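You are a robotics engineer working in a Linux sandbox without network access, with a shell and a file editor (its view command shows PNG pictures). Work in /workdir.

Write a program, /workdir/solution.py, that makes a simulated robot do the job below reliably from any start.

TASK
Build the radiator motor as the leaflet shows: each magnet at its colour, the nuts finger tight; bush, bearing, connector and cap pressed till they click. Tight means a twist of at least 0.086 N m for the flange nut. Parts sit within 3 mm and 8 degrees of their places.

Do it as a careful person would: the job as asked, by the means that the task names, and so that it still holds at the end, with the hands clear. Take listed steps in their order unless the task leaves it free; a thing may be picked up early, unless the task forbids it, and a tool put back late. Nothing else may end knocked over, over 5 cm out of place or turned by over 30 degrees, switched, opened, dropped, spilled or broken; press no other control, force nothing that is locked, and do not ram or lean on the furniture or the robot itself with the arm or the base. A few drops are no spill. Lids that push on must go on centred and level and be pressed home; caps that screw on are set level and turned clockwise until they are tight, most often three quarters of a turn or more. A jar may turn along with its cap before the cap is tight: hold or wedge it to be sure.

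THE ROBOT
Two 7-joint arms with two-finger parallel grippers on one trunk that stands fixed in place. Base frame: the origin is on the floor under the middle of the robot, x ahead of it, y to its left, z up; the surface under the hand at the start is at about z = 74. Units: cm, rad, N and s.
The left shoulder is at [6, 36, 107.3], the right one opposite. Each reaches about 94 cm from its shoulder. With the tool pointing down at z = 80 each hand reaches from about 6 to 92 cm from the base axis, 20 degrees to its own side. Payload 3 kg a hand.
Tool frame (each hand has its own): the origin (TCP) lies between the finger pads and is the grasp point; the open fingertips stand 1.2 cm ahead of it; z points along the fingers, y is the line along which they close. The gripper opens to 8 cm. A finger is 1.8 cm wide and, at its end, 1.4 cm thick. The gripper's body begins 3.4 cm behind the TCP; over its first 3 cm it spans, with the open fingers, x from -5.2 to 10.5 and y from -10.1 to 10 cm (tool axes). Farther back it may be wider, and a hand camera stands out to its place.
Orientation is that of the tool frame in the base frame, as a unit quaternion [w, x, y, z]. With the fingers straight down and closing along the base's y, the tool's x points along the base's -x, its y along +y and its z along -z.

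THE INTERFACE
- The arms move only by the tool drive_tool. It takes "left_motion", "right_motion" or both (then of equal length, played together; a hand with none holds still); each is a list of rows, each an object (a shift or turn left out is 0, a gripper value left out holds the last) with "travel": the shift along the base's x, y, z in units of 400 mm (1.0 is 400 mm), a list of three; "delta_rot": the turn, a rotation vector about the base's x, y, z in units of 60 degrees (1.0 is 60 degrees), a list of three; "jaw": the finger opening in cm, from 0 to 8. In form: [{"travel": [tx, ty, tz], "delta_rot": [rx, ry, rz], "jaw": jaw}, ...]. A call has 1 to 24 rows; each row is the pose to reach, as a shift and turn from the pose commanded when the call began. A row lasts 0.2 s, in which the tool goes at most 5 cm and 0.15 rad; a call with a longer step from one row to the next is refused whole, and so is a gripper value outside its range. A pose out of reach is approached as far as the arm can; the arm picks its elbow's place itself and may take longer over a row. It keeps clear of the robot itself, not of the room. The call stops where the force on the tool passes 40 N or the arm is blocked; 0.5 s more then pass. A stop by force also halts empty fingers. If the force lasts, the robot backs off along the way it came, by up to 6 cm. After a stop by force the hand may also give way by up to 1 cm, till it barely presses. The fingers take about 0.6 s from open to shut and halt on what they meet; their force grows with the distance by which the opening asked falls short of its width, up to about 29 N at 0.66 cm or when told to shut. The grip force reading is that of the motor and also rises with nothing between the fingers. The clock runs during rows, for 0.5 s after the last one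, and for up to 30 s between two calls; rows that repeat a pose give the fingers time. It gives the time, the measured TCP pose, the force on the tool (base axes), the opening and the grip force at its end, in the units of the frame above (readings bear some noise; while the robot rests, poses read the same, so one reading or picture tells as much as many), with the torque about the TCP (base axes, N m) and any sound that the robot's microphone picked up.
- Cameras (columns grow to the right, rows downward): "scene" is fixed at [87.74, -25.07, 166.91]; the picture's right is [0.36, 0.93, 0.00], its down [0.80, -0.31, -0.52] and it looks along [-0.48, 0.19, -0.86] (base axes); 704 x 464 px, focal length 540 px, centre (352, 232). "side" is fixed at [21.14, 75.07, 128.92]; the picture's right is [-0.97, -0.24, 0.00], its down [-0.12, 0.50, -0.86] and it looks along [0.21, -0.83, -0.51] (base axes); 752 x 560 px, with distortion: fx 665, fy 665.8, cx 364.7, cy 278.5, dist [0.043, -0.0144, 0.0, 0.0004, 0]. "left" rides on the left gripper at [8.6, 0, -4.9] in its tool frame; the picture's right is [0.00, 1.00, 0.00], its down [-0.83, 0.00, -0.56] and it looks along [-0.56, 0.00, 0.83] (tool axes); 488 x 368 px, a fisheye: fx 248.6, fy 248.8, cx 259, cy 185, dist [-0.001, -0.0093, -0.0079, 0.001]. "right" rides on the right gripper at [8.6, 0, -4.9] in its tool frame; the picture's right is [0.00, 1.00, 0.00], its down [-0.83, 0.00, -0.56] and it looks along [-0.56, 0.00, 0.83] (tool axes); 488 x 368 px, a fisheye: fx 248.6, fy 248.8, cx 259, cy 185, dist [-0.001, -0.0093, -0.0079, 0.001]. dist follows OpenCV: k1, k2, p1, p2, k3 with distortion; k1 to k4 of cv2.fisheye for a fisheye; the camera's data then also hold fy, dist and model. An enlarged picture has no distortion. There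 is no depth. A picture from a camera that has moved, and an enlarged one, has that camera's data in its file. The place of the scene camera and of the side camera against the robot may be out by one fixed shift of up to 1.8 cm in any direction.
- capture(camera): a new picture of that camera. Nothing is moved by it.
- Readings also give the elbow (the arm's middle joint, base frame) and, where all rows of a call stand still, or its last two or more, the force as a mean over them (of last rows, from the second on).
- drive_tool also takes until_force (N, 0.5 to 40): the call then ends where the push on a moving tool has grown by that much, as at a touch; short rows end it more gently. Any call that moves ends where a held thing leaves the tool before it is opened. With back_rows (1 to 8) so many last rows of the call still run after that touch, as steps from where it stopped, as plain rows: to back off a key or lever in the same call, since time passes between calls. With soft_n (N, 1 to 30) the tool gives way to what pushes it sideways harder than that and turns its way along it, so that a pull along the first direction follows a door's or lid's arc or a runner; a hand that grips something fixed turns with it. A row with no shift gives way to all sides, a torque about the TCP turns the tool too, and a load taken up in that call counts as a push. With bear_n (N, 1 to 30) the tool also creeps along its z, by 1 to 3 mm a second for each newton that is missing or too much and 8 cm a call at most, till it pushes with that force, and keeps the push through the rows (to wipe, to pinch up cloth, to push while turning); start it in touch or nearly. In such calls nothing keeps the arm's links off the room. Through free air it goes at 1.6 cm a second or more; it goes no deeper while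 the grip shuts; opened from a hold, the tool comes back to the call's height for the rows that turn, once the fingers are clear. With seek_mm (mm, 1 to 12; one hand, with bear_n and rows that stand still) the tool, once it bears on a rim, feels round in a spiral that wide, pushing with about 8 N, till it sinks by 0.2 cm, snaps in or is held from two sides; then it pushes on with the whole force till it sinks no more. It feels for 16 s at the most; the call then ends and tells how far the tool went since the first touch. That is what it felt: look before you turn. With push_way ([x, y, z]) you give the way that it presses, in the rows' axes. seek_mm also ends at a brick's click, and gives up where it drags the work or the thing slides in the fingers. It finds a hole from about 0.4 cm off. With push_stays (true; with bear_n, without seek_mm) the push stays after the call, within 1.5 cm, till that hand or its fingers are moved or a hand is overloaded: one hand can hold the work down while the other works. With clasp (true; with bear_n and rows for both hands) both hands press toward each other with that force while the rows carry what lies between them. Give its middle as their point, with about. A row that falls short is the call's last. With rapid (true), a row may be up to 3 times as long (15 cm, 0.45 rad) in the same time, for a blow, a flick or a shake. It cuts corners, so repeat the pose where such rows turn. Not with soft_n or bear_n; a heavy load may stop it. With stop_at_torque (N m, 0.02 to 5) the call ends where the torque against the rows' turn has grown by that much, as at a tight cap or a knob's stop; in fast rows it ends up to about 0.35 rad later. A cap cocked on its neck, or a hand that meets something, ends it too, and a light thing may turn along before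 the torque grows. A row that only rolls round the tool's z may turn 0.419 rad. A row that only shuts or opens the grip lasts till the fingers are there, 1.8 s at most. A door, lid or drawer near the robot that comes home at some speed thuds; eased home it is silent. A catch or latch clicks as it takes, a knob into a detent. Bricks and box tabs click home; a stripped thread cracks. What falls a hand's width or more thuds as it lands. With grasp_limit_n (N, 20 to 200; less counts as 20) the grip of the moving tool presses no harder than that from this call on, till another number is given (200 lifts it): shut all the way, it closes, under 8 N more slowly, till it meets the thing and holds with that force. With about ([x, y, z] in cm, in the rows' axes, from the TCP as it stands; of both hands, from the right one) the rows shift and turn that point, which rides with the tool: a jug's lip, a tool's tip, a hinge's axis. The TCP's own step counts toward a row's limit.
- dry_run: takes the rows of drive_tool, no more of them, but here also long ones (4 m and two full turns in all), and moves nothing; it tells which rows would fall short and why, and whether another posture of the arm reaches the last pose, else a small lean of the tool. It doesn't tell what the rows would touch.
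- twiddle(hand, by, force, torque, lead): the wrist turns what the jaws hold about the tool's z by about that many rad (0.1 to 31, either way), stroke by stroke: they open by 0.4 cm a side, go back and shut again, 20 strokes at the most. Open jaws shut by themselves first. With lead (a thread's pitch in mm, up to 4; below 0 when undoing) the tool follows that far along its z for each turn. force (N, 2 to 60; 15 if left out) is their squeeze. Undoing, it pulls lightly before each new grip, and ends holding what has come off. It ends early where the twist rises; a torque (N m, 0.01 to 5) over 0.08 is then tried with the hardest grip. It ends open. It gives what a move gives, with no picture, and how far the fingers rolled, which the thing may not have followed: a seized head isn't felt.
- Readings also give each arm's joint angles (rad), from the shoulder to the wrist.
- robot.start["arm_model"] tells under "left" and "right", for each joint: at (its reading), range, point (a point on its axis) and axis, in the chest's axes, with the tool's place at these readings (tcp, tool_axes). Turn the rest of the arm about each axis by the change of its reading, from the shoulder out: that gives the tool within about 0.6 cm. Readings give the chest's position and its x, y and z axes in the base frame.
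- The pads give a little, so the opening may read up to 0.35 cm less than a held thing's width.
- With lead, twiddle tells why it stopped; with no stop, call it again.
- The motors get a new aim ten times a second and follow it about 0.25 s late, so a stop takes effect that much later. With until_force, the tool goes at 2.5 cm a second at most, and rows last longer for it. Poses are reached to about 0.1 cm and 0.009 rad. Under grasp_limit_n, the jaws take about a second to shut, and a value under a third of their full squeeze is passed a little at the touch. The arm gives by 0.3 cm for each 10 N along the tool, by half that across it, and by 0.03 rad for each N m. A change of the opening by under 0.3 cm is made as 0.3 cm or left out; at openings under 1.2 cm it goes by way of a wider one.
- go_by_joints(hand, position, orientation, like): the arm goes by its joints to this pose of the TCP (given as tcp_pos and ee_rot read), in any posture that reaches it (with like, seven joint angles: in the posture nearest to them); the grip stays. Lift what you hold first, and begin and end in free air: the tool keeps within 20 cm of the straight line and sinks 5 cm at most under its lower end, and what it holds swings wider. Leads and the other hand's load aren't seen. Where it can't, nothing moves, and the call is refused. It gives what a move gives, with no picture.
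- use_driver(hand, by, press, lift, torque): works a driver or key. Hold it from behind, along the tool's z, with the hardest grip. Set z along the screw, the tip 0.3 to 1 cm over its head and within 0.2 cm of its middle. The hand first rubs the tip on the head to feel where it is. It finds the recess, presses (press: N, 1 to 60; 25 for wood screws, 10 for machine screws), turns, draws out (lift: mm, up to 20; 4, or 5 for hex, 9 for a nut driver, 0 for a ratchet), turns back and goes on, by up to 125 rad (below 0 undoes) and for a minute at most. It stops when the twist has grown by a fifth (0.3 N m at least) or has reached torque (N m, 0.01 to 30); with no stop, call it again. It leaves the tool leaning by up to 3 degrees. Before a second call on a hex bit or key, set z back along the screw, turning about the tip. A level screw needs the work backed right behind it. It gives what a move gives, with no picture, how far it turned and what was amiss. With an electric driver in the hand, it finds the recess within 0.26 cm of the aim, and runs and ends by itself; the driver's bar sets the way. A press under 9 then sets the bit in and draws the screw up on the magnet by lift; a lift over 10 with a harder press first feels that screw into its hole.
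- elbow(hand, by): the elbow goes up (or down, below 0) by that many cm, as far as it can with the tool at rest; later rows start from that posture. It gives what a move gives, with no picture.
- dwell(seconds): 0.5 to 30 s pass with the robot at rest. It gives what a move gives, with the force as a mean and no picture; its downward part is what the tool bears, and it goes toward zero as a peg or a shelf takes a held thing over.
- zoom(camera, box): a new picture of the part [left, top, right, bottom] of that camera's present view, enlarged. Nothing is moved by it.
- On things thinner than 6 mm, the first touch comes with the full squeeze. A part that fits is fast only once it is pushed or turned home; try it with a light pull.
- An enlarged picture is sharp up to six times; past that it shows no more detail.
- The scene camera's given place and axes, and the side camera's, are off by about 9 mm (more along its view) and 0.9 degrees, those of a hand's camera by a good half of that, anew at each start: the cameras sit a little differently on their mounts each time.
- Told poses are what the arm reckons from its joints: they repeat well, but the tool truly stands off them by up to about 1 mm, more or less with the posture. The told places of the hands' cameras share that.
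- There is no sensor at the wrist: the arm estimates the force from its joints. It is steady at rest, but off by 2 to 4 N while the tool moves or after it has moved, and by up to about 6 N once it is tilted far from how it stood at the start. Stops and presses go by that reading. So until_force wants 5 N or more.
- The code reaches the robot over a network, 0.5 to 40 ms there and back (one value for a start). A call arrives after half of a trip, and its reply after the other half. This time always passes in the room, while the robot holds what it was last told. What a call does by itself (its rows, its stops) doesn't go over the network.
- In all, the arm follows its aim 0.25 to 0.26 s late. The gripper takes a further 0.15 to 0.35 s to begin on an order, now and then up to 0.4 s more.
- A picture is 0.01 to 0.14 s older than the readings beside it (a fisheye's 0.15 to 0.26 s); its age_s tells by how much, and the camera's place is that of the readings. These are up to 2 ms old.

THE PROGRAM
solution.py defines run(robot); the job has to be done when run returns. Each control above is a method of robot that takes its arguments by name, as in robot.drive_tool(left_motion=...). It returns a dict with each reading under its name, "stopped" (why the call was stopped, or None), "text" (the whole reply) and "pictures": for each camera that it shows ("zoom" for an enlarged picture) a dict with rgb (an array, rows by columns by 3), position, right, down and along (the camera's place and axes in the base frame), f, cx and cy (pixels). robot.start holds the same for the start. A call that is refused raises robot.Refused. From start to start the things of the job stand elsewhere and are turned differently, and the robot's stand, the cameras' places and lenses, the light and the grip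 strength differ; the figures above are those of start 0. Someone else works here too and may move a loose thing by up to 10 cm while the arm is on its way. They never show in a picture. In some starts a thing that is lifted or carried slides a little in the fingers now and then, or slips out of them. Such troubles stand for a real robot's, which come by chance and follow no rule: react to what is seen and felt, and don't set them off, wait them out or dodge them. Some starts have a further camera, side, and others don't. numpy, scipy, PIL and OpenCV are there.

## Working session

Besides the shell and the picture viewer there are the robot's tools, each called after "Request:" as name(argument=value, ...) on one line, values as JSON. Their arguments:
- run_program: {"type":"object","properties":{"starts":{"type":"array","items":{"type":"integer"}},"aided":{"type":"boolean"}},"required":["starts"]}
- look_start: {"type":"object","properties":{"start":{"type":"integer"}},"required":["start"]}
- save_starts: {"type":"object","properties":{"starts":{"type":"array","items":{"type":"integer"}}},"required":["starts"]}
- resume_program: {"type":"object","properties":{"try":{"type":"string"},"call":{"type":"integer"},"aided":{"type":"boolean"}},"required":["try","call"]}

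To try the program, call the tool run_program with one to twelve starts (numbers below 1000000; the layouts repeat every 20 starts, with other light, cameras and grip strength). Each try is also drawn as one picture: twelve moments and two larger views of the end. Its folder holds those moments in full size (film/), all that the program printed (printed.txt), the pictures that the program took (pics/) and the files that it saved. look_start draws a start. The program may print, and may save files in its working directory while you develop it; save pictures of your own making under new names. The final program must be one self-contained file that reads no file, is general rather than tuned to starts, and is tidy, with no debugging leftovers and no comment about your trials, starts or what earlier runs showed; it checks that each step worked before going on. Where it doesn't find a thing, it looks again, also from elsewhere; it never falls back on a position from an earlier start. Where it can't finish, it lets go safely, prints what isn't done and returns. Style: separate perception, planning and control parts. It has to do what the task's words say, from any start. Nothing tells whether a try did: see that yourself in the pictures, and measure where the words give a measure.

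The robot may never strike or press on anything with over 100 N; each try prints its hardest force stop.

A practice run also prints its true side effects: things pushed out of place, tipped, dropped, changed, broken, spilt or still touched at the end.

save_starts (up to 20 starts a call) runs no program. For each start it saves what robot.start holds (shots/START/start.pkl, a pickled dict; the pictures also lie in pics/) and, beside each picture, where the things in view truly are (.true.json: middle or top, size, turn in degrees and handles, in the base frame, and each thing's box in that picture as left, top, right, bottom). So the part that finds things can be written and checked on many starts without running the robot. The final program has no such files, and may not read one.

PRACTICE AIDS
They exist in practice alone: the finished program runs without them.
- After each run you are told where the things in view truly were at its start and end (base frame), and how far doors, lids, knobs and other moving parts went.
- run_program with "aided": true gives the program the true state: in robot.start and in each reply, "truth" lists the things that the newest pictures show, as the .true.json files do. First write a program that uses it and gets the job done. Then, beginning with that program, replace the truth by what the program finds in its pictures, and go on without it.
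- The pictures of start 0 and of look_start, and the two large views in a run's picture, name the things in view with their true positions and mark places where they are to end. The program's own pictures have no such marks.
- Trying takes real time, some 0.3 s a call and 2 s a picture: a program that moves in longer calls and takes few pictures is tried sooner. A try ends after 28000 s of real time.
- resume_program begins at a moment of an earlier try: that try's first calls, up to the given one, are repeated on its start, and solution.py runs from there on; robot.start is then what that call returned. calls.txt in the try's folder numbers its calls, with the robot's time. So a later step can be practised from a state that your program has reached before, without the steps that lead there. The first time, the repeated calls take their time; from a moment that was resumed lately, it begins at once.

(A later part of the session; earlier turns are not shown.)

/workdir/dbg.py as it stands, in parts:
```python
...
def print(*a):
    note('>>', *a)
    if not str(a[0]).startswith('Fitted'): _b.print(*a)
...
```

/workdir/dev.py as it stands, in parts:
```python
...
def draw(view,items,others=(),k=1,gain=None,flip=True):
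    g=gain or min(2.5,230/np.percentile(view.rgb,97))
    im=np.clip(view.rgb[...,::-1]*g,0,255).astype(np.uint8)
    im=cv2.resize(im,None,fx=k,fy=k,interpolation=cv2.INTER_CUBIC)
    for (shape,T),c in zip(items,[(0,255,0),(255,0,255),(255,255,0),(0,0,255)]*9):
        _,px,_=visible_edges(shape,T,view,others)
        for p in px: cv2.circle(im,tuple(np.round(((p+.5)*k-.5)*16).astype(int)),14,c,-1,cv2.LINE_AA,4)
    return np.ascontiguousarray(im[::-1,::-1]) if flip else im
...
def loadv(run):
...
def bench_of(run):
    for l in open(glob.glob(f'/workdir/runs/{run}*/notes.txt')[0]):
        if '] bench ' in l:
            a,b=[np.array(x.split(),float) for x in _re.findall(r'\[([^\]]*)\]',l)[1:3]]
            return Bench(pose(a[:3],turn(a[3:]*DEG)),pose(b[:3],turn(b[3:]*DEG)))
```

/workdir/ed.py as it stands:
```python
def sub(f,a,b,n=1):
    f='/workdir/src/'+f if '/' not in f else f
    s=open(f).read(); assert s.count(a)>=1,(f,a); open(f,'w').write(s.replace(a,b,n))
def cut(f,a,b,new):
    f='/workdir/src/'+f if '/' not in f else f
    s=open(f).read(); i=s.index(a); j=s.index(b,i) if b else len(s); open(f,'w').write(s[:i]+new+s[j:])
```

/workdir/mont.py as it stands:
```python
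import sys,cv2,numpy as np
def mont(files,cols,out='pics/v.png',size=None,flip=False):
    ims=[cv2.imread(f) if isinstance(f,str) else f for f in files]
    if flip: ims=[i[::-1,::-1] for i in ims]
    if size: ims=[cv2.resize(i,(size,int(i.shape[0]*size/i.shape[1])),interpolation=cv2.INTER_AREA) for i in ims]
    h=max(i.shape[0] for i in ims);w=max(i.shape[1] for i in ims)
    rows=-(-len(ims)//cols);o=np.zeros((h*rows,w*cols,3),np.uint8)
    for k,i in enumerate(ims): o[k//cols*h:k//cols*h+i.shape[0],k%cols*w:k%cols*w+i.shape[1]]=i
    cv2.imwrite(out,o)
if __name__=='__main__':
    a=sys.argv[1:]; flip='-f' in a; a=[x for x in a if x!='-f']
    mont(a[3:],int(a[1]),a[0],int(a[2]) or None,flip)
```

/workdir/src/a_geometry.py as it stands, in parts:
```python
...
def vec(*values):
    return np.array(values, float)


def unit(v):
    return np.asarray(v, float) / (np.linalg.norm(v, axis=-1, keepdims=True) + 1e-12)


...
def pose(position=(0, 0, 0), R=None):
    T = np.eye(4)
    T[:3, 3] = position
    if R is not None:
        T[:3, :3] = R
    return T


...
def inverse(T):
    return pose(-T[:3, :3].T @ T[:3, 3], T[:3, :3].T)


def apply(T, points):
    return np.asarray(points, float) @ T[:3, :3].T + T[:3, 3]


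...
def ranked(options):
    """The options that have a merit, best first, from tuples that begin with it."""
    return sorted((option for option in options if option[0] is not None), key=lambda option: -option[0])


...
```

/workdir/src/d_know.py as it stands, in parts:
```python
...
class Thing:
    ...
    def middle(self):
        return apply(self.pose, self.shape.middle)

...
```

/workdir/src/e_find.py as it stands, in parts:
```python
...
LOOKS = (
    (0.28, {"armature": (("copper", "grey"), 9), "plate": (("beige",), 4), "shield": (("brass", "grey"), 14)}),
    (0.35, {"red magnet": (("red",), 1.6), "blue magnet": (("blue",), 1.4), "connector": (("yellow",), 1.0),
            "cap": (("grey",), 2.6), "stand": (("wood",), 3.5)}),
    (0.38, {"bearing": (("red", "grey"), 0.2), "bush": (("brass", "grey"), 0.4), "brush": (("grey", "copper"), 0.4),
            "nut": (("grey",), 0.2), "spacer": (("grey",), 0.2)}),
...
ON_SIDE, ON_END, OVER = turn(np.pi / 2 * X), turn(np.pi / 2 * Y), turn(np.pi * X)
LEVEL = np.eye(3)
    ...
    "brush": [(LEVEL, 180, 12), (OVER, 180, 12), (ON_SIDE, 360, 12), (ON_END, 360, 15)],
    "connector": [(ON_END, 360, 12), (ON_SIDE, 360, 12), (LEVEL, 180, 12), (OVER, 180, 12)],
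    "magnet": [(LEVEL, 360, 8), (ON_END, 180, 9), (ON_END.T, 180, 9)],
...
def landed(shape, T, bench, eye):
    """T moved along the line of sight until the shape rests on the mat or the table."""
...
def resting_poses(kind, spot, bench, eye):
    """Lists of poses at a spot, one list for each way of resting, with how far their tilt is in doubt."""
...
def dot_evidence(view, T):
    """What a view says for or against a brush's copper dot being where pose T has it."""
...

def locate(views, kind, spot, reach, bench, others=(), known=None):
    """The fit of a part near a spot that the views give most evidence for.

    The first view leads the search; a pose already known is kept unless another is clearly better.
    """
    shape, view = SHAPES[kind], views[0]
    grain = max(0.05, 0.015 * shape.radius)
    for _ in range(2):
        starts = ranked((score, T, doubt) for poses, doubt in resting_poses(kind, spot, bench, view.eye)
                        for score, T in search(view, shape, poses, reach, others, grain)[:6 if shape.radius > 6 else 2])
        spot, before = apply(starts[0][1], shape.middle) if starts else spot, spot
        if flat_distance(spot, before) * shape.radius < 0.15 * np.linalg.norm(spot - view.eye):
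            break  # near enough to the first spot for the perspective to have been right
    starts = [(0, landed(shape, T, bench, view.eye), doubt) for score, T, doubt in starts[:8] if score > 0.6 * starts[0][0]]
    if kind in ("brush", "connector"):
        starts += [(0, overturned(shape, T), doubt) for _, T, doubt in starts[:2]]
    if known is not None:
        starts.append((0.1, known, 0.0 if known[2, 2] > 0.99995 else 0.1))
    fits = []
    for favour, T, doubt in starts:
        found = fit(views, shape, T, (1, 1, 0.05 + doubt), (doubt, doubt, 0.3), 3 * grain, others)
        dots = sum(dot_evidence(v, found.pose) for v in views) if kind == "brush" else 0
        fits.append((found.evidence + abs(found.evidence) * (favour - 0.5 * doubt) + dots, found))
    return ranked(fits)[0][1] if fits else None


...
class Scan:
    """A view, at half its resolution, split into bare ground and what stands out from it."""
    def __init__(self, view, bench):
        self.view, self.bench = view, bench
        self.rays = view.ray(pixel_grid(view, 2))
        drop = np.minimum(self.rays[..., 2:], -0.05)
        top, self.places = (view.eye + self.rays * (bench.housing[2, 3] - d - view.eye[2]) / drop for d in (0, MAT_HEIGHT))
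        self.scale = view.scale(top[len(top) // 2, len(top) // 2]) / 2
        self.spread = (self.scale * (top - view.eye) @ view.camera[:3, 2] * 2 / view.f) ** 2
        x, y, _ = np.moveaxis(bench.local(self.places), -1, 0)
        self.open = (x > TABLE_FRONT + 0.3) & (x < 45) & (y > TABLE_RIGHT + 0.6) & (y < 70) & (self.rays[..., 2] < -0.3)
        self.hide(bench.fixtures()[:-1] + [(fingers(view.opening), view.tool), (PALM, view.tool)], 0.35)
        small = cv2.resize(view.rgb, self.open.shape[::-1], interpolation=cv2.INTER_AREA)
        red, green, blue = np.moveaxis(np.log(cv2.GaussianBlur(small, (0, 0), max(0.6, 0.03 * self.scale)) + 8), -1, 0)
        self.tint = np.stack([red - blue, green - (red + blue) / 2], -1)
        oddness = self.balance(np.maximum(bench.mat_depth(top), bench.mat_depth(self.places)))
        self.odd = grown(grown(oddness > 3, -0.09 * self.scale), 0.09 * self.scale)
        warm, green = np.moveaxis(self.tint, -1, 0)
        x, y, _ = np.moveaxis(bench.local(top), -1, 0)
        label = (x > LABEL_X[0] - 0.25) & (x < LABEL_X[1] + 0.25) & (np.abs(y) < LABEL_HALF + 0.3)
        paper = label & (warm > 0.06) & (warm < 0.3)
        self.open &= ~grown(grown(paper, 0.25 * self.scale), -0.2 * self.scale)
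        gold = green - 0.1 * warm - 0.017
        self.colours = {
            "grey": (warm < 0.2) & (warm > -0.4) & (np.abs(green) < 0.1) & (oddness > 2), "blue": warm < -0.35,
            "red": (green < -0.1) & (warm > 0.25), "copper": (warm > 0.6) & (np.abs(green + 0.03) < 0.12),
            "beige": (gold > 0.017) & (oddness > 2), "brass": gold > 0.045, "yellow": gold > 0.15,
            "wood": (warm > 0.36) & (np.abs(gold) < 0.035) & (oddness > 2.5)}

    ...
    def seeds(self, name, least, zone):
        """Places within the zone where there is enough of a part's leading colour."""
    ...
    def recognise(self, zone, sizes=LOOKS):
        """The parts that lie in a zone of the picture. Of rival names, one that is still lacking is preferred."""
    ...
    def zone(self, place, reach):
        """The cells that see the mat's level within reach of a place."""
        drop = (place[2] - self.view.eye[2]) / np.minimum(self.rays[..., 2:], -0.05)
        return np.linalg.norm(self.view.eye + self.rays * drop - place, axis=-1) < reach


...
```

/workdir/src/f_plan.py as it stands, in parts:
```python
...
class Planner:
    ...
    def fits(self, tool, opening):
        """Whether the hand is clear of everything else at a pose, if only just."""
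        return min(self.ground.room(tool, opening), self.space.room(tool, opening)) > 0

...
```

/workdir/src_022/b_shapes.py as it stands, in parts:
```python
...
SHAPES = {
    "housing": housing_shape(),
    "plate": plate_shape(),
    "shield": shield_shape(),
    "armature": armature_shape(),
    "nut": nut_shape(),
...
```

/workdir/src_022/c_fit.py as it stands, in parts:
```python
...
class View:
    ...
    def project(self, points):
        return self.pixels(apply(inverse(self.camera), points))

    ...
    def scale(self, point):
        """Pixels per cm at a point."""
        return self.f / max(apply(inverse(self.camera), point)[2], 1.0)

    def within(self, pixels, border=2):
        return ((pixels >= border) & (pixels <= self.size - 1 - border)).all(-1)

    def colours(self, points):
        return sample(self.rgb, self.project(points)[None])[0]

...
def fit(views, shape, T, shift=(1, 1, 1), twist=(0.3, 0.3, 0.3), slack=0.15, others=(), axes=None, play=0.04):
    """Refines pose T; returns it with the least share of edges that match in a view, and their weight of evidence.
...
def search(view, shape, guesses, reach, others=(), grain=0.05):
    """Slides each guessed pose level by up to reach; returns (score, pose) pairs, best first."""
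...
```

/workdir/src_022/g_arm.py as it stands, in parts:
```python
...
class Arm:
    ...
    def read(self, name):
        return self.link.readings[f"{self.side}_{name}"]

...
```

```bash
cd /workdir && export OMP_NUM_THREADS=1 && cat vv.py t24.py dev.py && python3 vv.py 022_start100 3 480 155 190 192 && grep -n "connector" runs/022_start100/notes.txt | cut -c1-260 | head -40
```

```text
import sys
from dev import *
run=sys.argv[1]; V=loadv(run); idx=[i for a in sys.argv[4:] for i in (range(int(a.split('-')[0]),int(a.split('-')[1])+1) if '-' in a else [int(a)])] or range(len(V))
ims=[]
for i in idx:
    if i>=len(V): continue
    im=draw(V[i],[]); cv2.putText(im,f'{i} {V[i].tag}',(5,28),0,1,(0,255,255),2); ims.append(im)
mont(ims,int(sys.argv[2]),size=int(sys.argv[3]))
from dev import *
for run,idx in (('022_start101',(219,221,223,225)),('022_start87',(179,180,182,183,186,187)),('022_start100',(190,191,192,194,195,155))):
    V=loadv(run); b=bench_of(run)
    for i in idx:
        v=V[i]; sc=Scan(v,b); th=sc.recognise(sc.zone(v.point,12),LOOKS[1:2])
        print(run,i,[(t.name,round(t.score,2),t.middle.round(1).tolist(),t.pose[:3,2].round(1).tolist()) for t in th])
        if i==155: print(Scan(v,b).cover(Thing('connector',T0)))
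        if i==192: T0=th[0].pose
import glob,pickle,time,sys,os
_src=''.join(open(f).read() for f in sorted(glob.glob('/workdir/src/*.py')))
exec(compile(_src,'ALL','exec'))
from mont import mont
np.set_printoptions(suppress=True,linewidth=200,precision=3)
def load(run,tag=None,hand=None,mount=None):
    out=[]
    for p in pickle.load(open(glob.glob(f'/workdir/runs/{run}*/views.pkl')[0],'rb')):
        if (tag is None or p['tag']==tag) and (hand is None or p['hand']==hand):
            m=MOUNT if mount is None else mount[p['hand']]
            v=View(p,m,p['opening']); v.hand=p['hand']; v.tag=p['tag']; out.append(v)
    return out
def draw(view,items,others=(),k=1,gain=None,flip=True):
    g=gain or min(2.5,230/np.percentile(view.rgb,97))
    im=np.clip(view.rgb[...,::-1]*g,0,255).astype(np.uint8)
    im=cv2.resize(im,None,fx=k,fy=k,interpolation=cv2.INTER_CUBIC)
    for (shape,T),c in zip(items,[(0,255,0),(255,0,255),(255,255,0),(0,0,255)]*9):
        _,px,_=visible_edges(shape,T,view,others)
        for p in px: cv2.circle(im,tuple(np.round(((p+.5)*k-.5)*16).astype(int)),14,c,-1,cv2.LINE_AA,4)
    return np.ascontiguousarray(im[::-1,::-1]) if flip else im
def profile_map(views,T,rs,zs,angles=None):
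    a=np.arange(90)*4*DEG if angles is None else angles
    M=np.zeros((len(zs),len(rs)))
    for v in views:
        for i,z in enumerate(zs):
            P=np.stack([rs[:,None]*np.cos(a),rs[:,None]*np.sin(a),z+0*rs[:,None]*a],-1)
            Q=P+0.01*np.stack([-np.sin(a),np.cos(a),0*a],-1)
            p=v.project(apply(T,P)); n=unit((v.project(apply(T,Q))-p)[...,::-1]*(1,-1))
            gx,gy=(sample(g,p) for g in v.slopes)
            e=edge_strength(gx,gy,n[...,:1],n[...,1:])[1]
            M[i]+=(e/(e+.06)).mean(1)
    return M/len(views)
def profile_peaks(M,rs,zs,n=12):
    pk=np.argwhere((M==ndimage.maximum_filter(M,(9,3))))
    pk=sorted(pk,key=lambda p:-M[p[0],p[1]])[:n]
    return [(round(float(rs[j]),2),round(float(zs[i]),2),round(float(M[i,j]),2)) for i,j in pk]
def topview(v,T,z,half,res):
    g=np.arange(half,-half,-res)-res/2
    Xg,Yg=np.meshgrid(g,g,indexing='ij')
    im=sample(v.rgb,v.project(apply(T,np.stack([Xg,Yg,0*Xg+z],-1))))
    return np.clip(im[...,::-1]*min(2.5,230/np.percentile(v.rgb,97)),0,255).astype(np.uint8)
def tune(views,build,params,Ts,free=None,mounts=None,slack=0.1,iters=4,pose_spread=(1,1,1,.02,.02,.3),others=()):
    """Fit shape params (dict), poses Ts (dict keyed by view.key) and optionally mounts (dict by hand)."""
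    names=list(free if free is not None else params); params=dict(params); keys=list(Ts); hs=list(mounts or [])
    n=len(names)+6*len(keys)+6*len(hs)
    for it in range(iters):
        stage=max(0.02,slack/2**it)
        S=build(**params); D=[build(**{**params,k:params[k]+1e-4}) for k in names]
        R,O,W,SC=[],[],[],[]
        for v in views:
            if mounts: v.set_mount(mounts[v.hand])
            T=Ts[v.key]; eye=apply(inverse(T),v.eye)
            pts,px,nr=visible_edges(S,T,v,others)
            if not len(pts): continue
            allp,_=S.edges(eye); idx=[int(np.argmin(((allp-p)**2).sum(1))) for p in pts]
            J=np.zeros((len(pts),n))
            for j,d in enumerate(D):
                q=d.edges(eye)[0]
                if len(q)!=len(allp):
                    from scipy.spatial import cKDTree
                    dd,ii=cKDTree(q).query(pts); q=np.where(dd[:,None]<1e-3,q[ii],pts)
                else: q=q[idx]
                J[:,j]=((v.project(apply(T,q))-px)*nr).sum(1)/1e-4
            for j in range(6):
                e=np.eye(6)[j]*1e-4
                J[:,len(names)+6*keys.index(v.key)+j]=((v.project(apply(nudged(T,e),pts))-px)*nr).sum(1)/1e-4
                if mounts: J[:,len(names)+6*len(keys)+6*hs.index(v.hand)+j]=((v.pixels(apply(inverse(v.tool@nudged(mounts[v.hand],e))@T,pts))-px)*nr).sum(1)/1e-4
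            sc=v.scale(T[:3,3]); o,s=edge_candidates(v,px,nr,int(max(4,2*stage*sc)))
            R.append(J);O.append(o);W.append(s);SC.append(np.full(len(pts),sc))
        R,O,W,SC=map(np.concatenate,(R,O,W,SC))
        prior=np.diag(1/np.square(np.r_[[0.1]*len(names),list(pose_spread)*len(keys),[.5,.5,.5,.01,.01,.01]*len(hs)]))
        step=np.zeros(n)
        for width in np.geomspace(stage,stage/3,10):
            sg=np.maximum(width*SC,.9); gap=O-(R@step)[:,None]; w=W*np.exp(-.5*(gap/sg[:,None])**2); t=w.sum(1)
            aim=(w*O).sum(1)/(t+1e-9); A=R*(t/(t+.2)/(2*sg)**2)[:,None]
            step=np.linalg.solve(A.T@R+prior,A.T@aim)
        for j,k in enumerate(names): params[k]+=step[j]
        for j,k in enumerate(keys): Ts[k]=nudged(Ts[k],step[len(names)+6*j:][:6])
        for j,h in enumerate(hs): mounts[h]=nudged(mounts[h],step[len(names)+6*len(keys)+6*j:][:6])
    for v in views:
        if mounts: v.set_mount(mounts[v.hand])
    return {k:round(float(x),3) for k,x in params.items()}
def show(T): return np.r_[T[:3,3],turn_of(T[:3,:3])/DEG].round(2)
def loadv(run):
    out=[]
    with open(glob.glob(f'/workdir/runs/{run}*/views.pks')[0],'rb') as f:
        while True:
            try: p=pickle.load(f)
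            except EOFError: break
            if p['rgb'].ndim<3: p['rgb']=cv2.imdecode(p['rgb'],1)
            v=View(p,p['mount'],p['opening'],p['bias']); v.bias=p["bias"]; v.hand=p["hand"]; v.tag=p["tag"]; v.point=p['point']; v.call=p['call']; v.truth=p.get('truth'); out.append(v)
    return out
def loadc(s,run='016'):
    """views with the calibrated mounts, and the bench"""
    V=loadv(f'{run}_start{s}'); f=f'/workdir/cache/cal{run}_{s}.pkl'
    if not os.path.exists(f):
        H=pickle.load(open(glob.glob(f'/workdir/runs/{run}_start{s}/cal.pkl')[0],'rb'))[3]
        for v in V[:10]: v.set_mount(MOUNT)
        ml,TL,_=calibrate(V[1:5],H); mr,TR,_=calibrate(V[6:10],H)
        pickle.dump((ml,mr,(TR-TL)[:3,3],pose(TR[:3,3],turn(heading(TL[:3,0]+TR[:3,0])*Z))),open(f,'wb'))
    ml,mr,bias,H=pickle.load(open(f,'rb'))
    for v in V:
        if v.hand=='left': v.tool=shifted(v.tool,bias-v.bias)
        v.set_mount(ml if v.hand=='left' else mr)
    return V,H
RIV=[]
def note_rivals(r): RIV.append(r)
def note(*a): print(*a)
def note_drift(*a): pass
def note_leap(lift, arm, target):
    if lift: note('leap', lift, arm.side, target[:3,3].round(), (wrist_angles(target, arm.sign) / DEG).round())
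import re as _re
def bench_of(run):
    for l in open(glob.glob(f'/workdir/runs/{run}*/notes.txt')[0]):
        if '] bench ' in l:
            a,b=[np.array(x.split(),float) for x in _re.findall(r'\[([^\]]*)\]',l)[1:3]]
            return Bench(pose(a[:3],turn(a[3:]*DEG)),pose(b[:3],turn(b[3:]*DEG)))
9:[48 v18] found armature [33.8 -6.9 77.6] t0 0.50; connector [ 33.  -13.1  74.7] t99 0.65; stand [ 56.  -17.9  75.5] t0 0.65; nut [ 39.2 -17.9  75.4] t0 0.71; nut [ 30.9 -19.6  74.5] t0 0.71; nut [ 33.2 -27.7  74.5] t0 0.66; brush [ 53.6 -22.1  75.5] t0 0.68;
274:[747 v155] gone connector [ 32.98 -13.13  74.74]
349:[950 v186] searching connector 2
352:[959 v188] searching connector 2
354:[963 v190] found connector [ 33.3 -13.3  74.8] t91 0.65;
355:[968 v191] found connector [ 33.1 -13.2  74.9] t89 0.83;
356:[969 v192] top connector [ 33.11 -11.94  74.81  70.14  65.68 -68.11] 89
358:[974 v193] two connector [ 33.1  -11.96  74.78  70.53  68.34 -68.8 ] [ 0.03 -0.01  0.02  0.07  1.68 -1.97] 0.7
362:[991 v194] found connector [ 40.3 -13.9  75.7] t91 0.79;
363:[992 v195] top connector [  41.63  -13.85   75.61 -124.43   -2.28  128.97] 88
371:[997 v196] two connector [  41.56  -13.88   75.53 -125.24   -1.81  128.76] [ 0.07  0.03  0.06 -0.06  0.46  0.5 ] 0.88
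375:[1013 v197] found connector [ 40.2 -14.2  76.3] t0 0.84;
376:[1014 v198] top connector [ 40.16 -14.24  74.98   0.     0.    90.92] 0
377:[1018 v199] two connector [ 40.14 -14.21  74.98   0.     0.    90.96] [0.04 0.03 0.   0.   0.   0.04] 0.79
386:[1040 v202] CHECK connector [ 0.01  0.03 -0.07  0.9  -0.16  0.64] 0.73
387:[1040 v202] >> Fitted: connector.
```

View /workdir/pics/v.png

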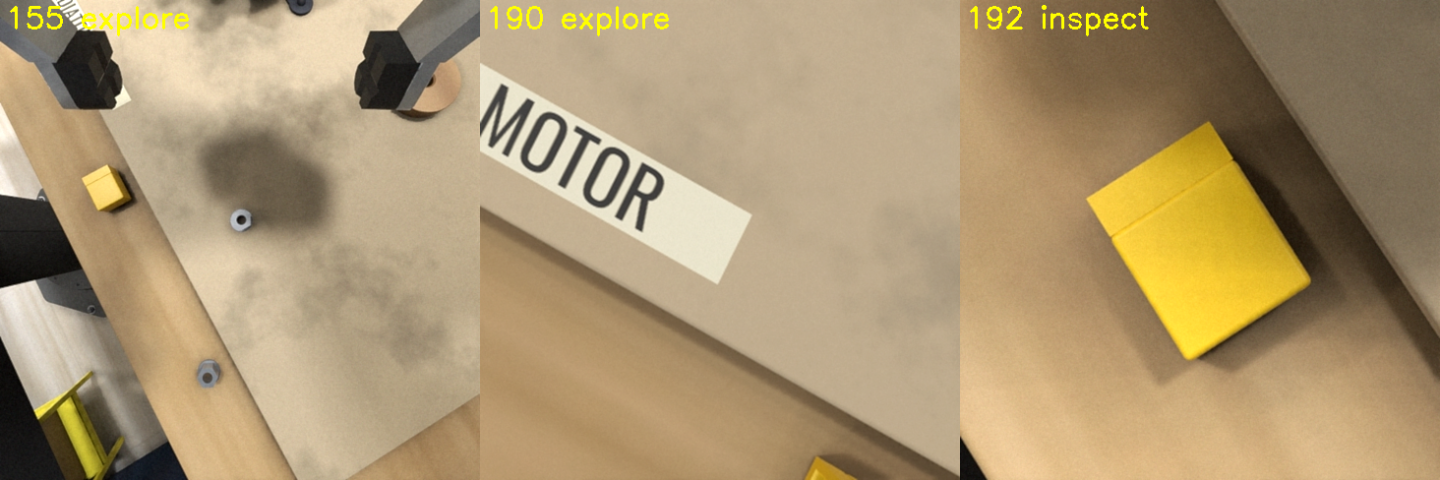

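```bash
cd /workdir && export OMP_NUM_THREADS=1 && cat > t25.py <<'E'
from dev import *
import glob,re
for run in ['022_start100','022_start101','022_start87','022_start76','022_start106','022_start102','021_start98','021_start84','021_start85','021_start95']:
    V=loadv(run); b=bench_of(run)
    L=open(glob.glob(f'runs/{run}*/notes.txt')[0]).read()
    m=re.search(r'connector \[([^\]]*)\]',L); p=np.array(m.group(1).split(),float)
    out=[]
    for i,v in enumerate(V):
        if v.tag!='explore' or i>185: continue
        px=v.project(p)
        if not v.within(px,10): continue
        sc=Scan(v,b); c=(px[::-1]/2).astype(int)
        if not sc.open[tuple(c)]: continue
        w,g=sc.tint[tuple(c)]; out.append((i,round(float(w),2),round(float(g-0.1*w-0.017),3),v.rgb[tuple(2*c)].astype(int).tolist()))
    print(run,p,sorted(out,key=lambda o:o[2])[:4])
E
python3 t25.py
```

```text
022_start100 [ 33.  -13.1  74.7] [(155, 0.68, 0.119, [211, 185, 104]), (146, 0.75, 0.138, [226, 195, 104]), (10, 0.83, 0.166, [218, 186, 92]), (152, 1.4, 0.341, [148, 119, 31])]
022_start101 [ 24.9 -10.5  74.8] [(18, 0.67, 0.137, [250, 214, 114]), (10, 0.67, 0.138, [246, 212, 113]), (144, 0.82, 0.163, [248, 203, 94]), (103, 0.85, 0.175, [235, 194, 87])]
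022_start87 [26.3 -9.8 74.7] [(182, 0.49, -0.002, [201, 163, 119]), (167, 0.78, 0.139, [220, 183, 96]), (155, 0.78, 0.143, [237, 199, 105]), (158, 0.78, 0.148, [219, 184, 95])]
022_start76 [ 33.9 -28.9  75.7] [(165, 0.66, 0.107, [213, 187, 111]), (171, 0.99, 0.211, [205, 172, 71]), (129, 1.06, 0.214, [137, 107, 39]), (37, 1.13, 0.273, [235, 197, 69])]
022_start106 [ 60.8 -39.9  75.7] [(185, 0.27, 0.001, [129, 112, 94]), (170, 0.94, 0.205, [203, 166, 73]), (112, 1.21, 0.294, [164, 130, 42]), (129, 1.25, 0.301, [180, 142, 46])]
022_start102 [ 65.9 -35.7  74.7] [(22, 1.0, 0.241, [217, 195, 81]), (21, 1.65, 0.472, [246, 212, 43])]
021_start98 [ 28.1 -36.3  74.8] [(169, 0.46, 0.005, [165, 143, 114]), (101, 0.95, 0.196, [237, 204, 96]), (24, 0.95, 0.241, [255, 231, 104]), (164, 1.47, 0.393, [206, 175, 45])]
021_start84 [ 53.  -17.9  75.5] [(174, 0.26, -0.001, [197, 177, 148]), (36, 1.03, 0.222, [219, 182, 70]), (165, 1.09, 0.255, [169, 140, 48]), (103, 0.97, 0.26, [254, 224, 90])]
021_start85 [ 65.6 -34.1  75.3] [(172, 0.47, -0.006, [119, 90, 62]), (168, 0.44, 0.001, [177, 138, 98]), (175, 0.44, 0.001, [173, 136, 96]), (147, 1.16, 0.316, [239, 196, 63])]
021_start95 [ 53.6 -21.1  75.6] [(116, 1.08, 0.244, [197, 160, 57]), (25, 1.0, 0.263, [233, 204, 83]), (164, 1.13, 0.306, [214, 187, 64]), (174, 1.3, 0.321, [132, 105, 13])]
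```

```bash
cd /workdir && export OMP_NUM_THREADS=1 && python3 - <<'E'
from ed import *
sub('e_find.py','"connector": (("yellow",), 1.0)','"connector": (("yellow", "brass"), 1.0)')
sub('e_find.py','"yellow": gold > 0.15','"yellow": gold > 0.1')
E
cat > t24.py <<'E'
from dev import *
ims=[]
for run,idx in (('022_start101',(219,221,223,225)),('022_start87',(179,180,183,186,187)),('022_start100',(155,191,192,194,195,197))):
    V=loadv(run); b=bench_of(run)
    for i in idx:
        v=V[i]; sc=Scan(v,b); th=[t for t in sc.recognise(sc.zone(v.point,12),LOOKS[1:2]) if t.name=='connector']
        print(run,i,v.tag,[(t.name,round(t.score,2),t.middle.round(1).tolist(),t.pose[:3,2].round(1).tolist()) for t in th])
        if th:
            t=th[0]; im=draw(v,[(t.shape,t.pose)],flip=False,k=2); c=(v.project(t.middle)*2).astype(int); r=int(2*2.6*v.scale(t.middle))
            im=np.ascontiguousarray(im[max(c[1]-r,0):c[1]+r,max(c[0]-r,0):c[0]+r]); im=cv2.resize(im,(380,380)); cv2.putText(im,f'{run[-3:]} {i} {t.score:.2f}',(5,28),0,1,(0,255,255),2); ims.append(im)
mont(ims,5,size=380)
E
python3 t24.py
```

```text
022_start101 219 explore [('connector', np.float64(0.79), [24.8, -10.5, 74.8], [-0.7, -0.7, 0.0])]
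022_start101 221 inspect [('connector', np.float64(0.82), [24.8, -10.5, 74.8], [-0.7, -0.7, 0.0])]
022_start101 223 explore [('connector', np.float64(0.78), [26.9, -12.7, 74.8], [-0.7, -0.7, 0.0])]
022_start101 225 inspect [('connector', np.float64(0.89), [26.9, -12.7, 74.8], [0.7, 0.7, 0.0])]
022_start87 179 explore [('connector', np.float64(0.81), [26.5, -9.8, 74.8], [-0.9, 0.5, 0.0])]
022_start87 180 inspect [('connector', np.float64(0.52), [26.4, -10.2, 74.9], [0.9, -0.5, 0.1])]
022_start87 183 inspect [('connector', np.float64(0.85), [35.1, -10.3, 76.3], [-0.0, 0.0, -1.0])]
022_start87 186 explore [('connector', np.float64(0.79), [35.1, -9.9, 75.7], [0.0, -1.0, -0.0])]
022_start87 187 inspect [('connector', np.float64(0.56), [34.7, -9.9, 75.8], [0.0, -1.0, 0.0])]
022_start100 155 explore [('connector', np.float64(0.67), [33.1, -13.2, 74.7], [0.0, 1.0, -0.0])]
022_start100 191 explore [('connector', np.float64(0.83), [33.1, -13.2, 74.9], [-0.0, -1.0, 0.0])]
022_start100 192 inspect [('connector', np.float64(0.57), [33.2, -13.2, 75.4], [0.0, 1.0, 0.1])]
022_start100 194 explore [('connector', np.float64(0.68), [40.3, -13.9, 75.7], [-1.0, -0.0, -0.0])]
022_start100 195 inspect [('connector', np.float64(0.89), [40.3, -13.9, 75.7], [-1.0, -0.0, 0.0])]
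022_start100 197 explore [('connector', np.float64(0.8), [40.2, -14.2, 76.3], [0.0, 0.0, 1.0])]
```

View /workdir/pics/v.png

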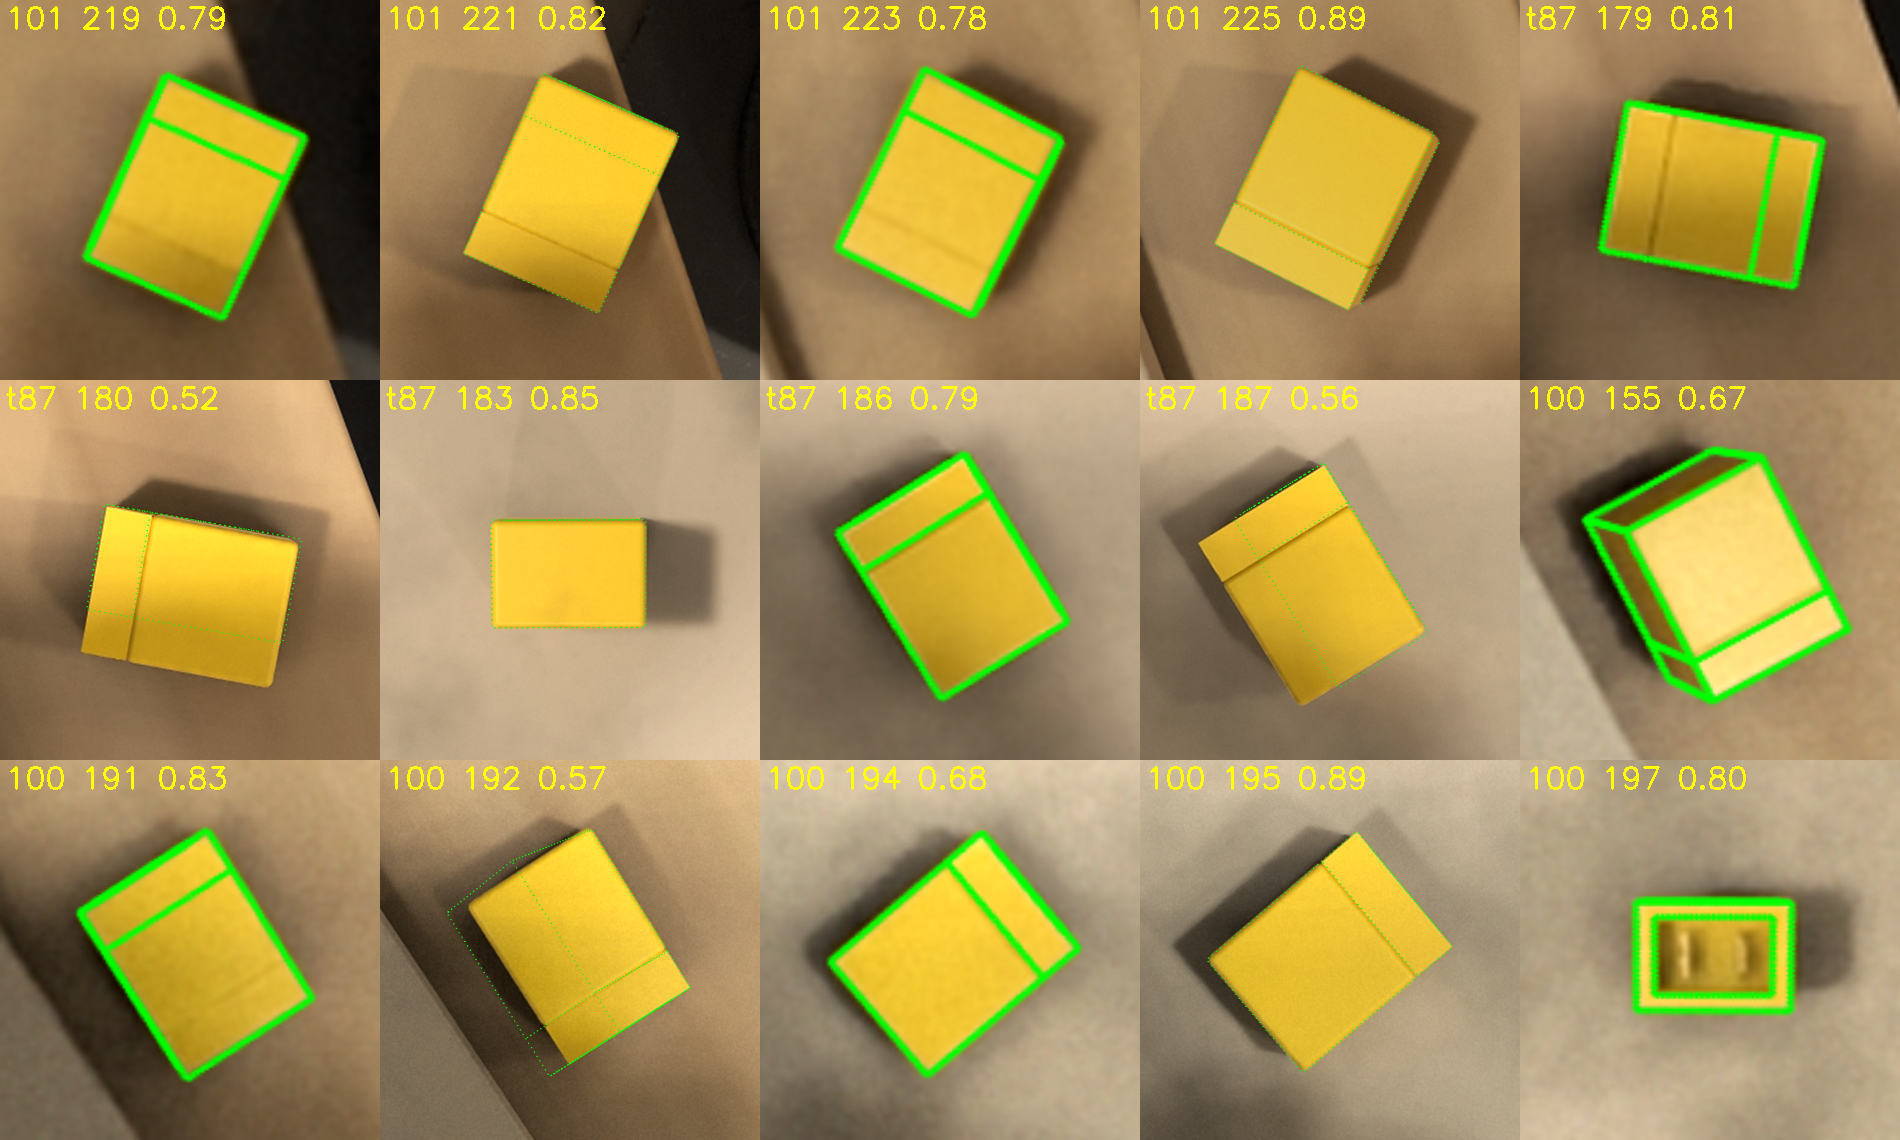

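```bash
cd /workdir && export OMP_NUM_THREADS=1 && grep -n '"yellow"' src/e_find.py | cut -c1-170 && cat > t26.py <<'E'
from dev import *
for run,i in (('022_start87',187),('022_start87',180),('022_start100',192),('022_start101',221)):
    V=loadv(run); b=bench_of(run); v=V[i]; sc=Scan(v,b); shape=SHAPES['connector']
    spots=list(sc.seeds('connector',1.0,sc.zone(v.point,12))); print(run,i,spots,v.point,v.eye, v.scale(v.point))
    spot=spots[0]
    starts=ranked((score,T,doubt) for poses,doubt in resting_poses('connector',spot,b,v.eye) for score,T in search(v,shape,poses,0.5+0.35*shape.radius,(),0.05)[:2])
    for score,T,doubt in starts[:8]:
        T=landed(shape,T,b,v.eye)
        f=fit([v],shape,T,(1,1,0.05+doubt),(doubt,doubt,0.3),0.15,())
        print('  ',round(score,2),T[2,:3].round(1),apply(T,shape.middle).round(1),doubt,'->',round(f.match,2),round(f.evidence),f.pose[:3,2].round(1))
E
python3 t26.py
```

```text
94:    (0.35, {"red magnet": (("red",), 1.6), "blue magnet": (("blue",), 1.4), "connector": (("yellow", "brass"), 1.0),
225:            "beige": (gold > 0.017) & (oddness > 2), "brass": gold > 0.045, "yellow": gold > 0.1,
022_start87 187 [array([35.038, -9.88 , 76.27 ])] [35.06  -9.851 75.652] [ 34.281 -11.011  96.156] 73.88065615948068
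   0.51 [ 0.  0. -1.] [34.8 -9.5 76.3] 0.06 -> 0.59 58 [-0.  -0.1 -1. ]
   0.44 [-1.  0.  0.] [35.4 -9.5 75.7] 0.06 -> 0.68 87 [ 1.  0. -0.]
   0.44 [0. 1. 0.] [34.8 -9.9 76. ] 0.06 -> 0.76 104 [ 0. -1.  0.]
   0.41 [-1.  0.  0.] [34.7 -9.5 75.7] 0.06 -> 0.47 49 [-1.  -0.   0.1]
   0.4 [0. 1. 0.] [ 34.8 -10.   76. ] 0.06 -> 0.56 47 [-0.  1.  0.]
   0.4 [ 0.  0. -1.] [ 35.1 -10.5  76.3] 0.06 -> 0.71 60 [-0.  0. -1.]
   0.36 [0. 0. 1.] [34.8 -9.5 76.3] 0.0 -> 0.48 44 [0. 0. 1.]
   0.27 [0. 0. 1.] [35.1 -9.8 76.3] 0.0 -> 0.46 40 [0. 0. 1.]
022_start87 180 [array([26.49 , -9.913, 75.37 ])] [26.477 -9.836 74.764] [ 25.791 -10.957  94.687] 73.87575343816886
   0.48 [-1.  0.  0.] [26.4 -9.4 74.8] 0.06 -> 0.69 77 [0.5 0.9 0. ]
   0.45 [-1.  0.  0.] [26.4 -9.4 74.8] 0.06 -> 0.62 76 [-0.5 -0.9  0. ]
   0.43 [ 0.  0. -1.] [26.  -9.9 75.4] 0.06 -> 0.59 59 [ 0.1 -0.  -1. ]
   0.42 [0. 1. 0.] [ 26.3 -10.1  75.1] 0.06 -> 0.72 81 [ 0.9 -0.5  0.1]
   0.39 [ 0.  0. -1.] [ 27.  -10.1  75.4] 0.06 -> 0.35 9 [-0. -0. -1.]
   0.36 [0. 1. 0.] [ 26.3 -10.1  75.1] 0.06 -> 0.6 54 [-0.9  0.5 -0. ]
   0.29 [0. 0. 1.] [ 26.2 -10.   75.4] 0.0 -> 0.47 40 [0. 0. 1.]
   0.24 [0. 0. 1.] [ 27.  -10.1  75.4] 0.0 -> 0.31 4 [0. 0. 1.]
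022_start100 192 [array([ 33.076, -13.238,  75.38 ])] [ 33.095 -13.191  74.903] [ 33.07  -14.003  94.581] 73.64466930377937
   0.41 [-1.  0.  0.] [ 32.7 -13.6  74.8] 0.06 -> 0.6 51 [-1.  0. -0.]
   0.39 [-1.  0.  0.] [ 33.4 -13.6  74.8] 0.06 -> 0.59 66 [ 1. -0.  0.]
   0.38 [ 0.  0. -1.] [ 33.1 -13.8  75.4] 0.06 -> 0.6 32 [ 0. -0. -1.]
   0.38 [-1.  -0.  -0.2] [ 32.9 -13.6  75. ] 0.15 -> 0.55 67 [-1.   0.  -0.3]
   0.37 [0. 1. 0.] [ 32.8 -13.3  75.1] 0.06 -> 0.54 40 [ 0.  1. -0.]
   0.37 [ 0.  0. -1.] [ 33.1 -13.8  75.4] 0.06 -> 0.6 31 [ 0. -0. -1.]
   0.35 [0. 1. 0.] [ 32.8 -13.3  75.1] 0.06 -> 0.62 61 [-0. -1.  0.]
   0.35 [-0.6 -0.8  0.1] [ 33.2 -13.2  75.4] 0.15 -> 0.64 132 [0.  1.  0.1]
022_start101 221 [array([ 24.753, -10.544,  75.42 ])] [ 24.76  -10.509  74.825] [ 24.832 -11.615  94.161] 73.71666292305606
   0.59 [-1.  0.  0.] [ 24.8 -10.5  74.8] 0.06 -> 0.87 110 [ 0.7  0.7 -0. ]
   0.55 [-1.  0.  0.] [ 24.8 -10.5  74.8] 0.06 -> 0.82 122 [-0.7 -0.7  0. ]
   0.49 [ 0.  0. -1.] [ 24.4 -11.   75.4] 0.06 -> 0.7 58 [-0. -0. -1.]
   0.39 [ 0.  0. -1.] [ 24.8 -10.9  75.4] 0.06 -> 0.66 53 [-0. -0. -1.]
   0.35 [0. 1. 0.] [ 24.1 -10.8  75.1] 0.06 -> 0.52 36 [-0.7  0.7 -0. ]
   0.34 [0. 1. 0.] [ 24.1 -10.8  75.1] 0.06 -> 0.5 39 [ 0.7 -0.7  0. ]
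   0.33 [0. 0. 1.] [ 24.4 -11.   75.4] 0.0 -> 0.33 7 [0. 0. 1.]
   0.28 [0. 0. 1.] [ 24.8 -10.9  75.4] 0.0 -> 0.36 13 [0. 0. 1.]
```

```bash
cd /workdir && export OMP_NUM_THREADS=1 && python3 - <<'E'
from ed import *
sub('e_find.py','"connector": [(ON_END, 360, 12), (ON_SIDE, 360, 12), (LEVEL, 180, 12), (OVER, 180, 12)],','"connector": [(ON_END, 180, 5), (ON_SIDE, 180, 5), (LEVEL, 180, 6), (OVER, 180, 6)],')
sub('e_find.py','''def locate(views, kind''','''def seam_evidence(view, T):
    """What a view says for or against a connector's seam being at the end where pose T has it."""
    half, sight = vec(0.69, 0.985, 0), unit(apply(inverse(T), view.eye) - 1.3 * Z)
    k = np.abs(sight[:2]).argmax()
    if abs(sight[k]) < 0.4:
        return 0
    line = half * (np.sign(sight[k]) * (X, Y)[k] + np.linspace(-0.8, 0.8, 25)[:, None] * (Y, X)[k])

    def groove(height):
        shades = [view.colours(apply(T, line + z * Z)).mean() for z in height + np.linspace(-0.3, 0.3, 31)]
        return (ndimage.grey_closing(shades, 11) / np.maximum(shades, 1)).max() - 0.995

    return 60 * np.clip(np.log2(groove(2.0) / groove(0.6)), -1, 1)


MARKINGS = {"brush": dot_evidence, "connector": seam_evidence}  # what tells which way up a block is


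def locate(views, kind''')
sub('e_find.py','''    if kind in ("brush", "connector"):
        starts +=''','''    if kind in MARKINGS:
        starts +=''')
sub('e_find.py','''        dots = sum(dot_evidence(v, found.pose) for v in views) if kind == "brush" else 0
        fits.append((found.evidence + abs(found.evidence) * (favour - 0.5 * doubt) + dots, found))''','''        marking = sum(MARKINGS[kind](v, found.pose) for v in views) if kind in MARKINGS else 0
        fits.append((found.evidence + abs(found.evidence) * (favour - 0.5 * doubt) + marking, found))''')
E
sed -i 's/t.pose\[:3,2\].round(1).tolist()) for t in th/t.pose[:3,2].round(1).tolist(),round(float(seam_evidence(v,t.pose)))) for t in th/' t24.py; time python3 t24.py
```

```text
022_start101 219 explore [('connector', np.float64(0.81), [24.8, -10.5, 74.8], [0.7, 0.7, 0.0], 60)]
022_start101 221 inspect [('connector', np.float64(0.88), [24.8, -10.5, 74.8], [0.7, 0.7, -0.0], 60)]
022_start101 223 explore [('connector', np.float64(0.78), [26.9, -12.7, 74.8], [0.7, 0.7, -0.0], 60)]
022_start101 225 inspect [('connector', np.float64(0.89), [26.9, -12.7, 74.8], [0.7, 0.7, 0.0], 60)]
022_start87 179 explore [('connector', np.float64(0.81), [26.5, -9.8, 74.8], [0.9, -0.5, -0.0], 60)]
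022_start87 180 inspect [('connector', np.float64(0.88), [26.5, -9.8, 74.7], [0.8, -0.5, 0.0], 60)]
022_start87 183 inspect [('connector', np.float64(0.52), [35.4, -10.1, 76.1], [0.9, 0.5, 0.0], 60)]
022_start87 186 explore [('connector', np.float64(0.79), [35.1, -9.9, 75.7], [0.0, -1.0, -0.0], 60)]
022_start87 187 inspect [('connector', np.float64(0.91), [35.1, -9.9, 75.6], [0.0, -1.0, 0.0], 60)]
022_start100 155 explore [('connector', np.float64(0.67), [33.1, -13.2, 74.7], [0.0, 1.0, -0.0], 60)]
022_start100 191 explore [('connector', np.float64(0.81), [33.1, -13.2, 74.9], [0.0, 1.0, -0.0], 60)]
022_start100 192 inspect [('connector', np.float64(0.64), [33.2, -13.2, 75.3], [0.0, 1.0, 0.1], 60)]
022_start100 194 explore [('connector', np.float64(0.68), [40.3, -13.9, 75.7], [-1.0, -0.0, -0.0], 60)]
022_start100 195 inspect [('connector', np.float64(0.89), [40.3, -13.9, 75.7], [-1.0, -0.0, 0.0], 60)]
022_start100 197 explore [('connector', np.float64(0.8), [40.2, -14.2, 76.3], [0.0, 0.0, 1.0], 0)]
real	0m20.979s
user	0m19.474s
sys	0m1.322s
```

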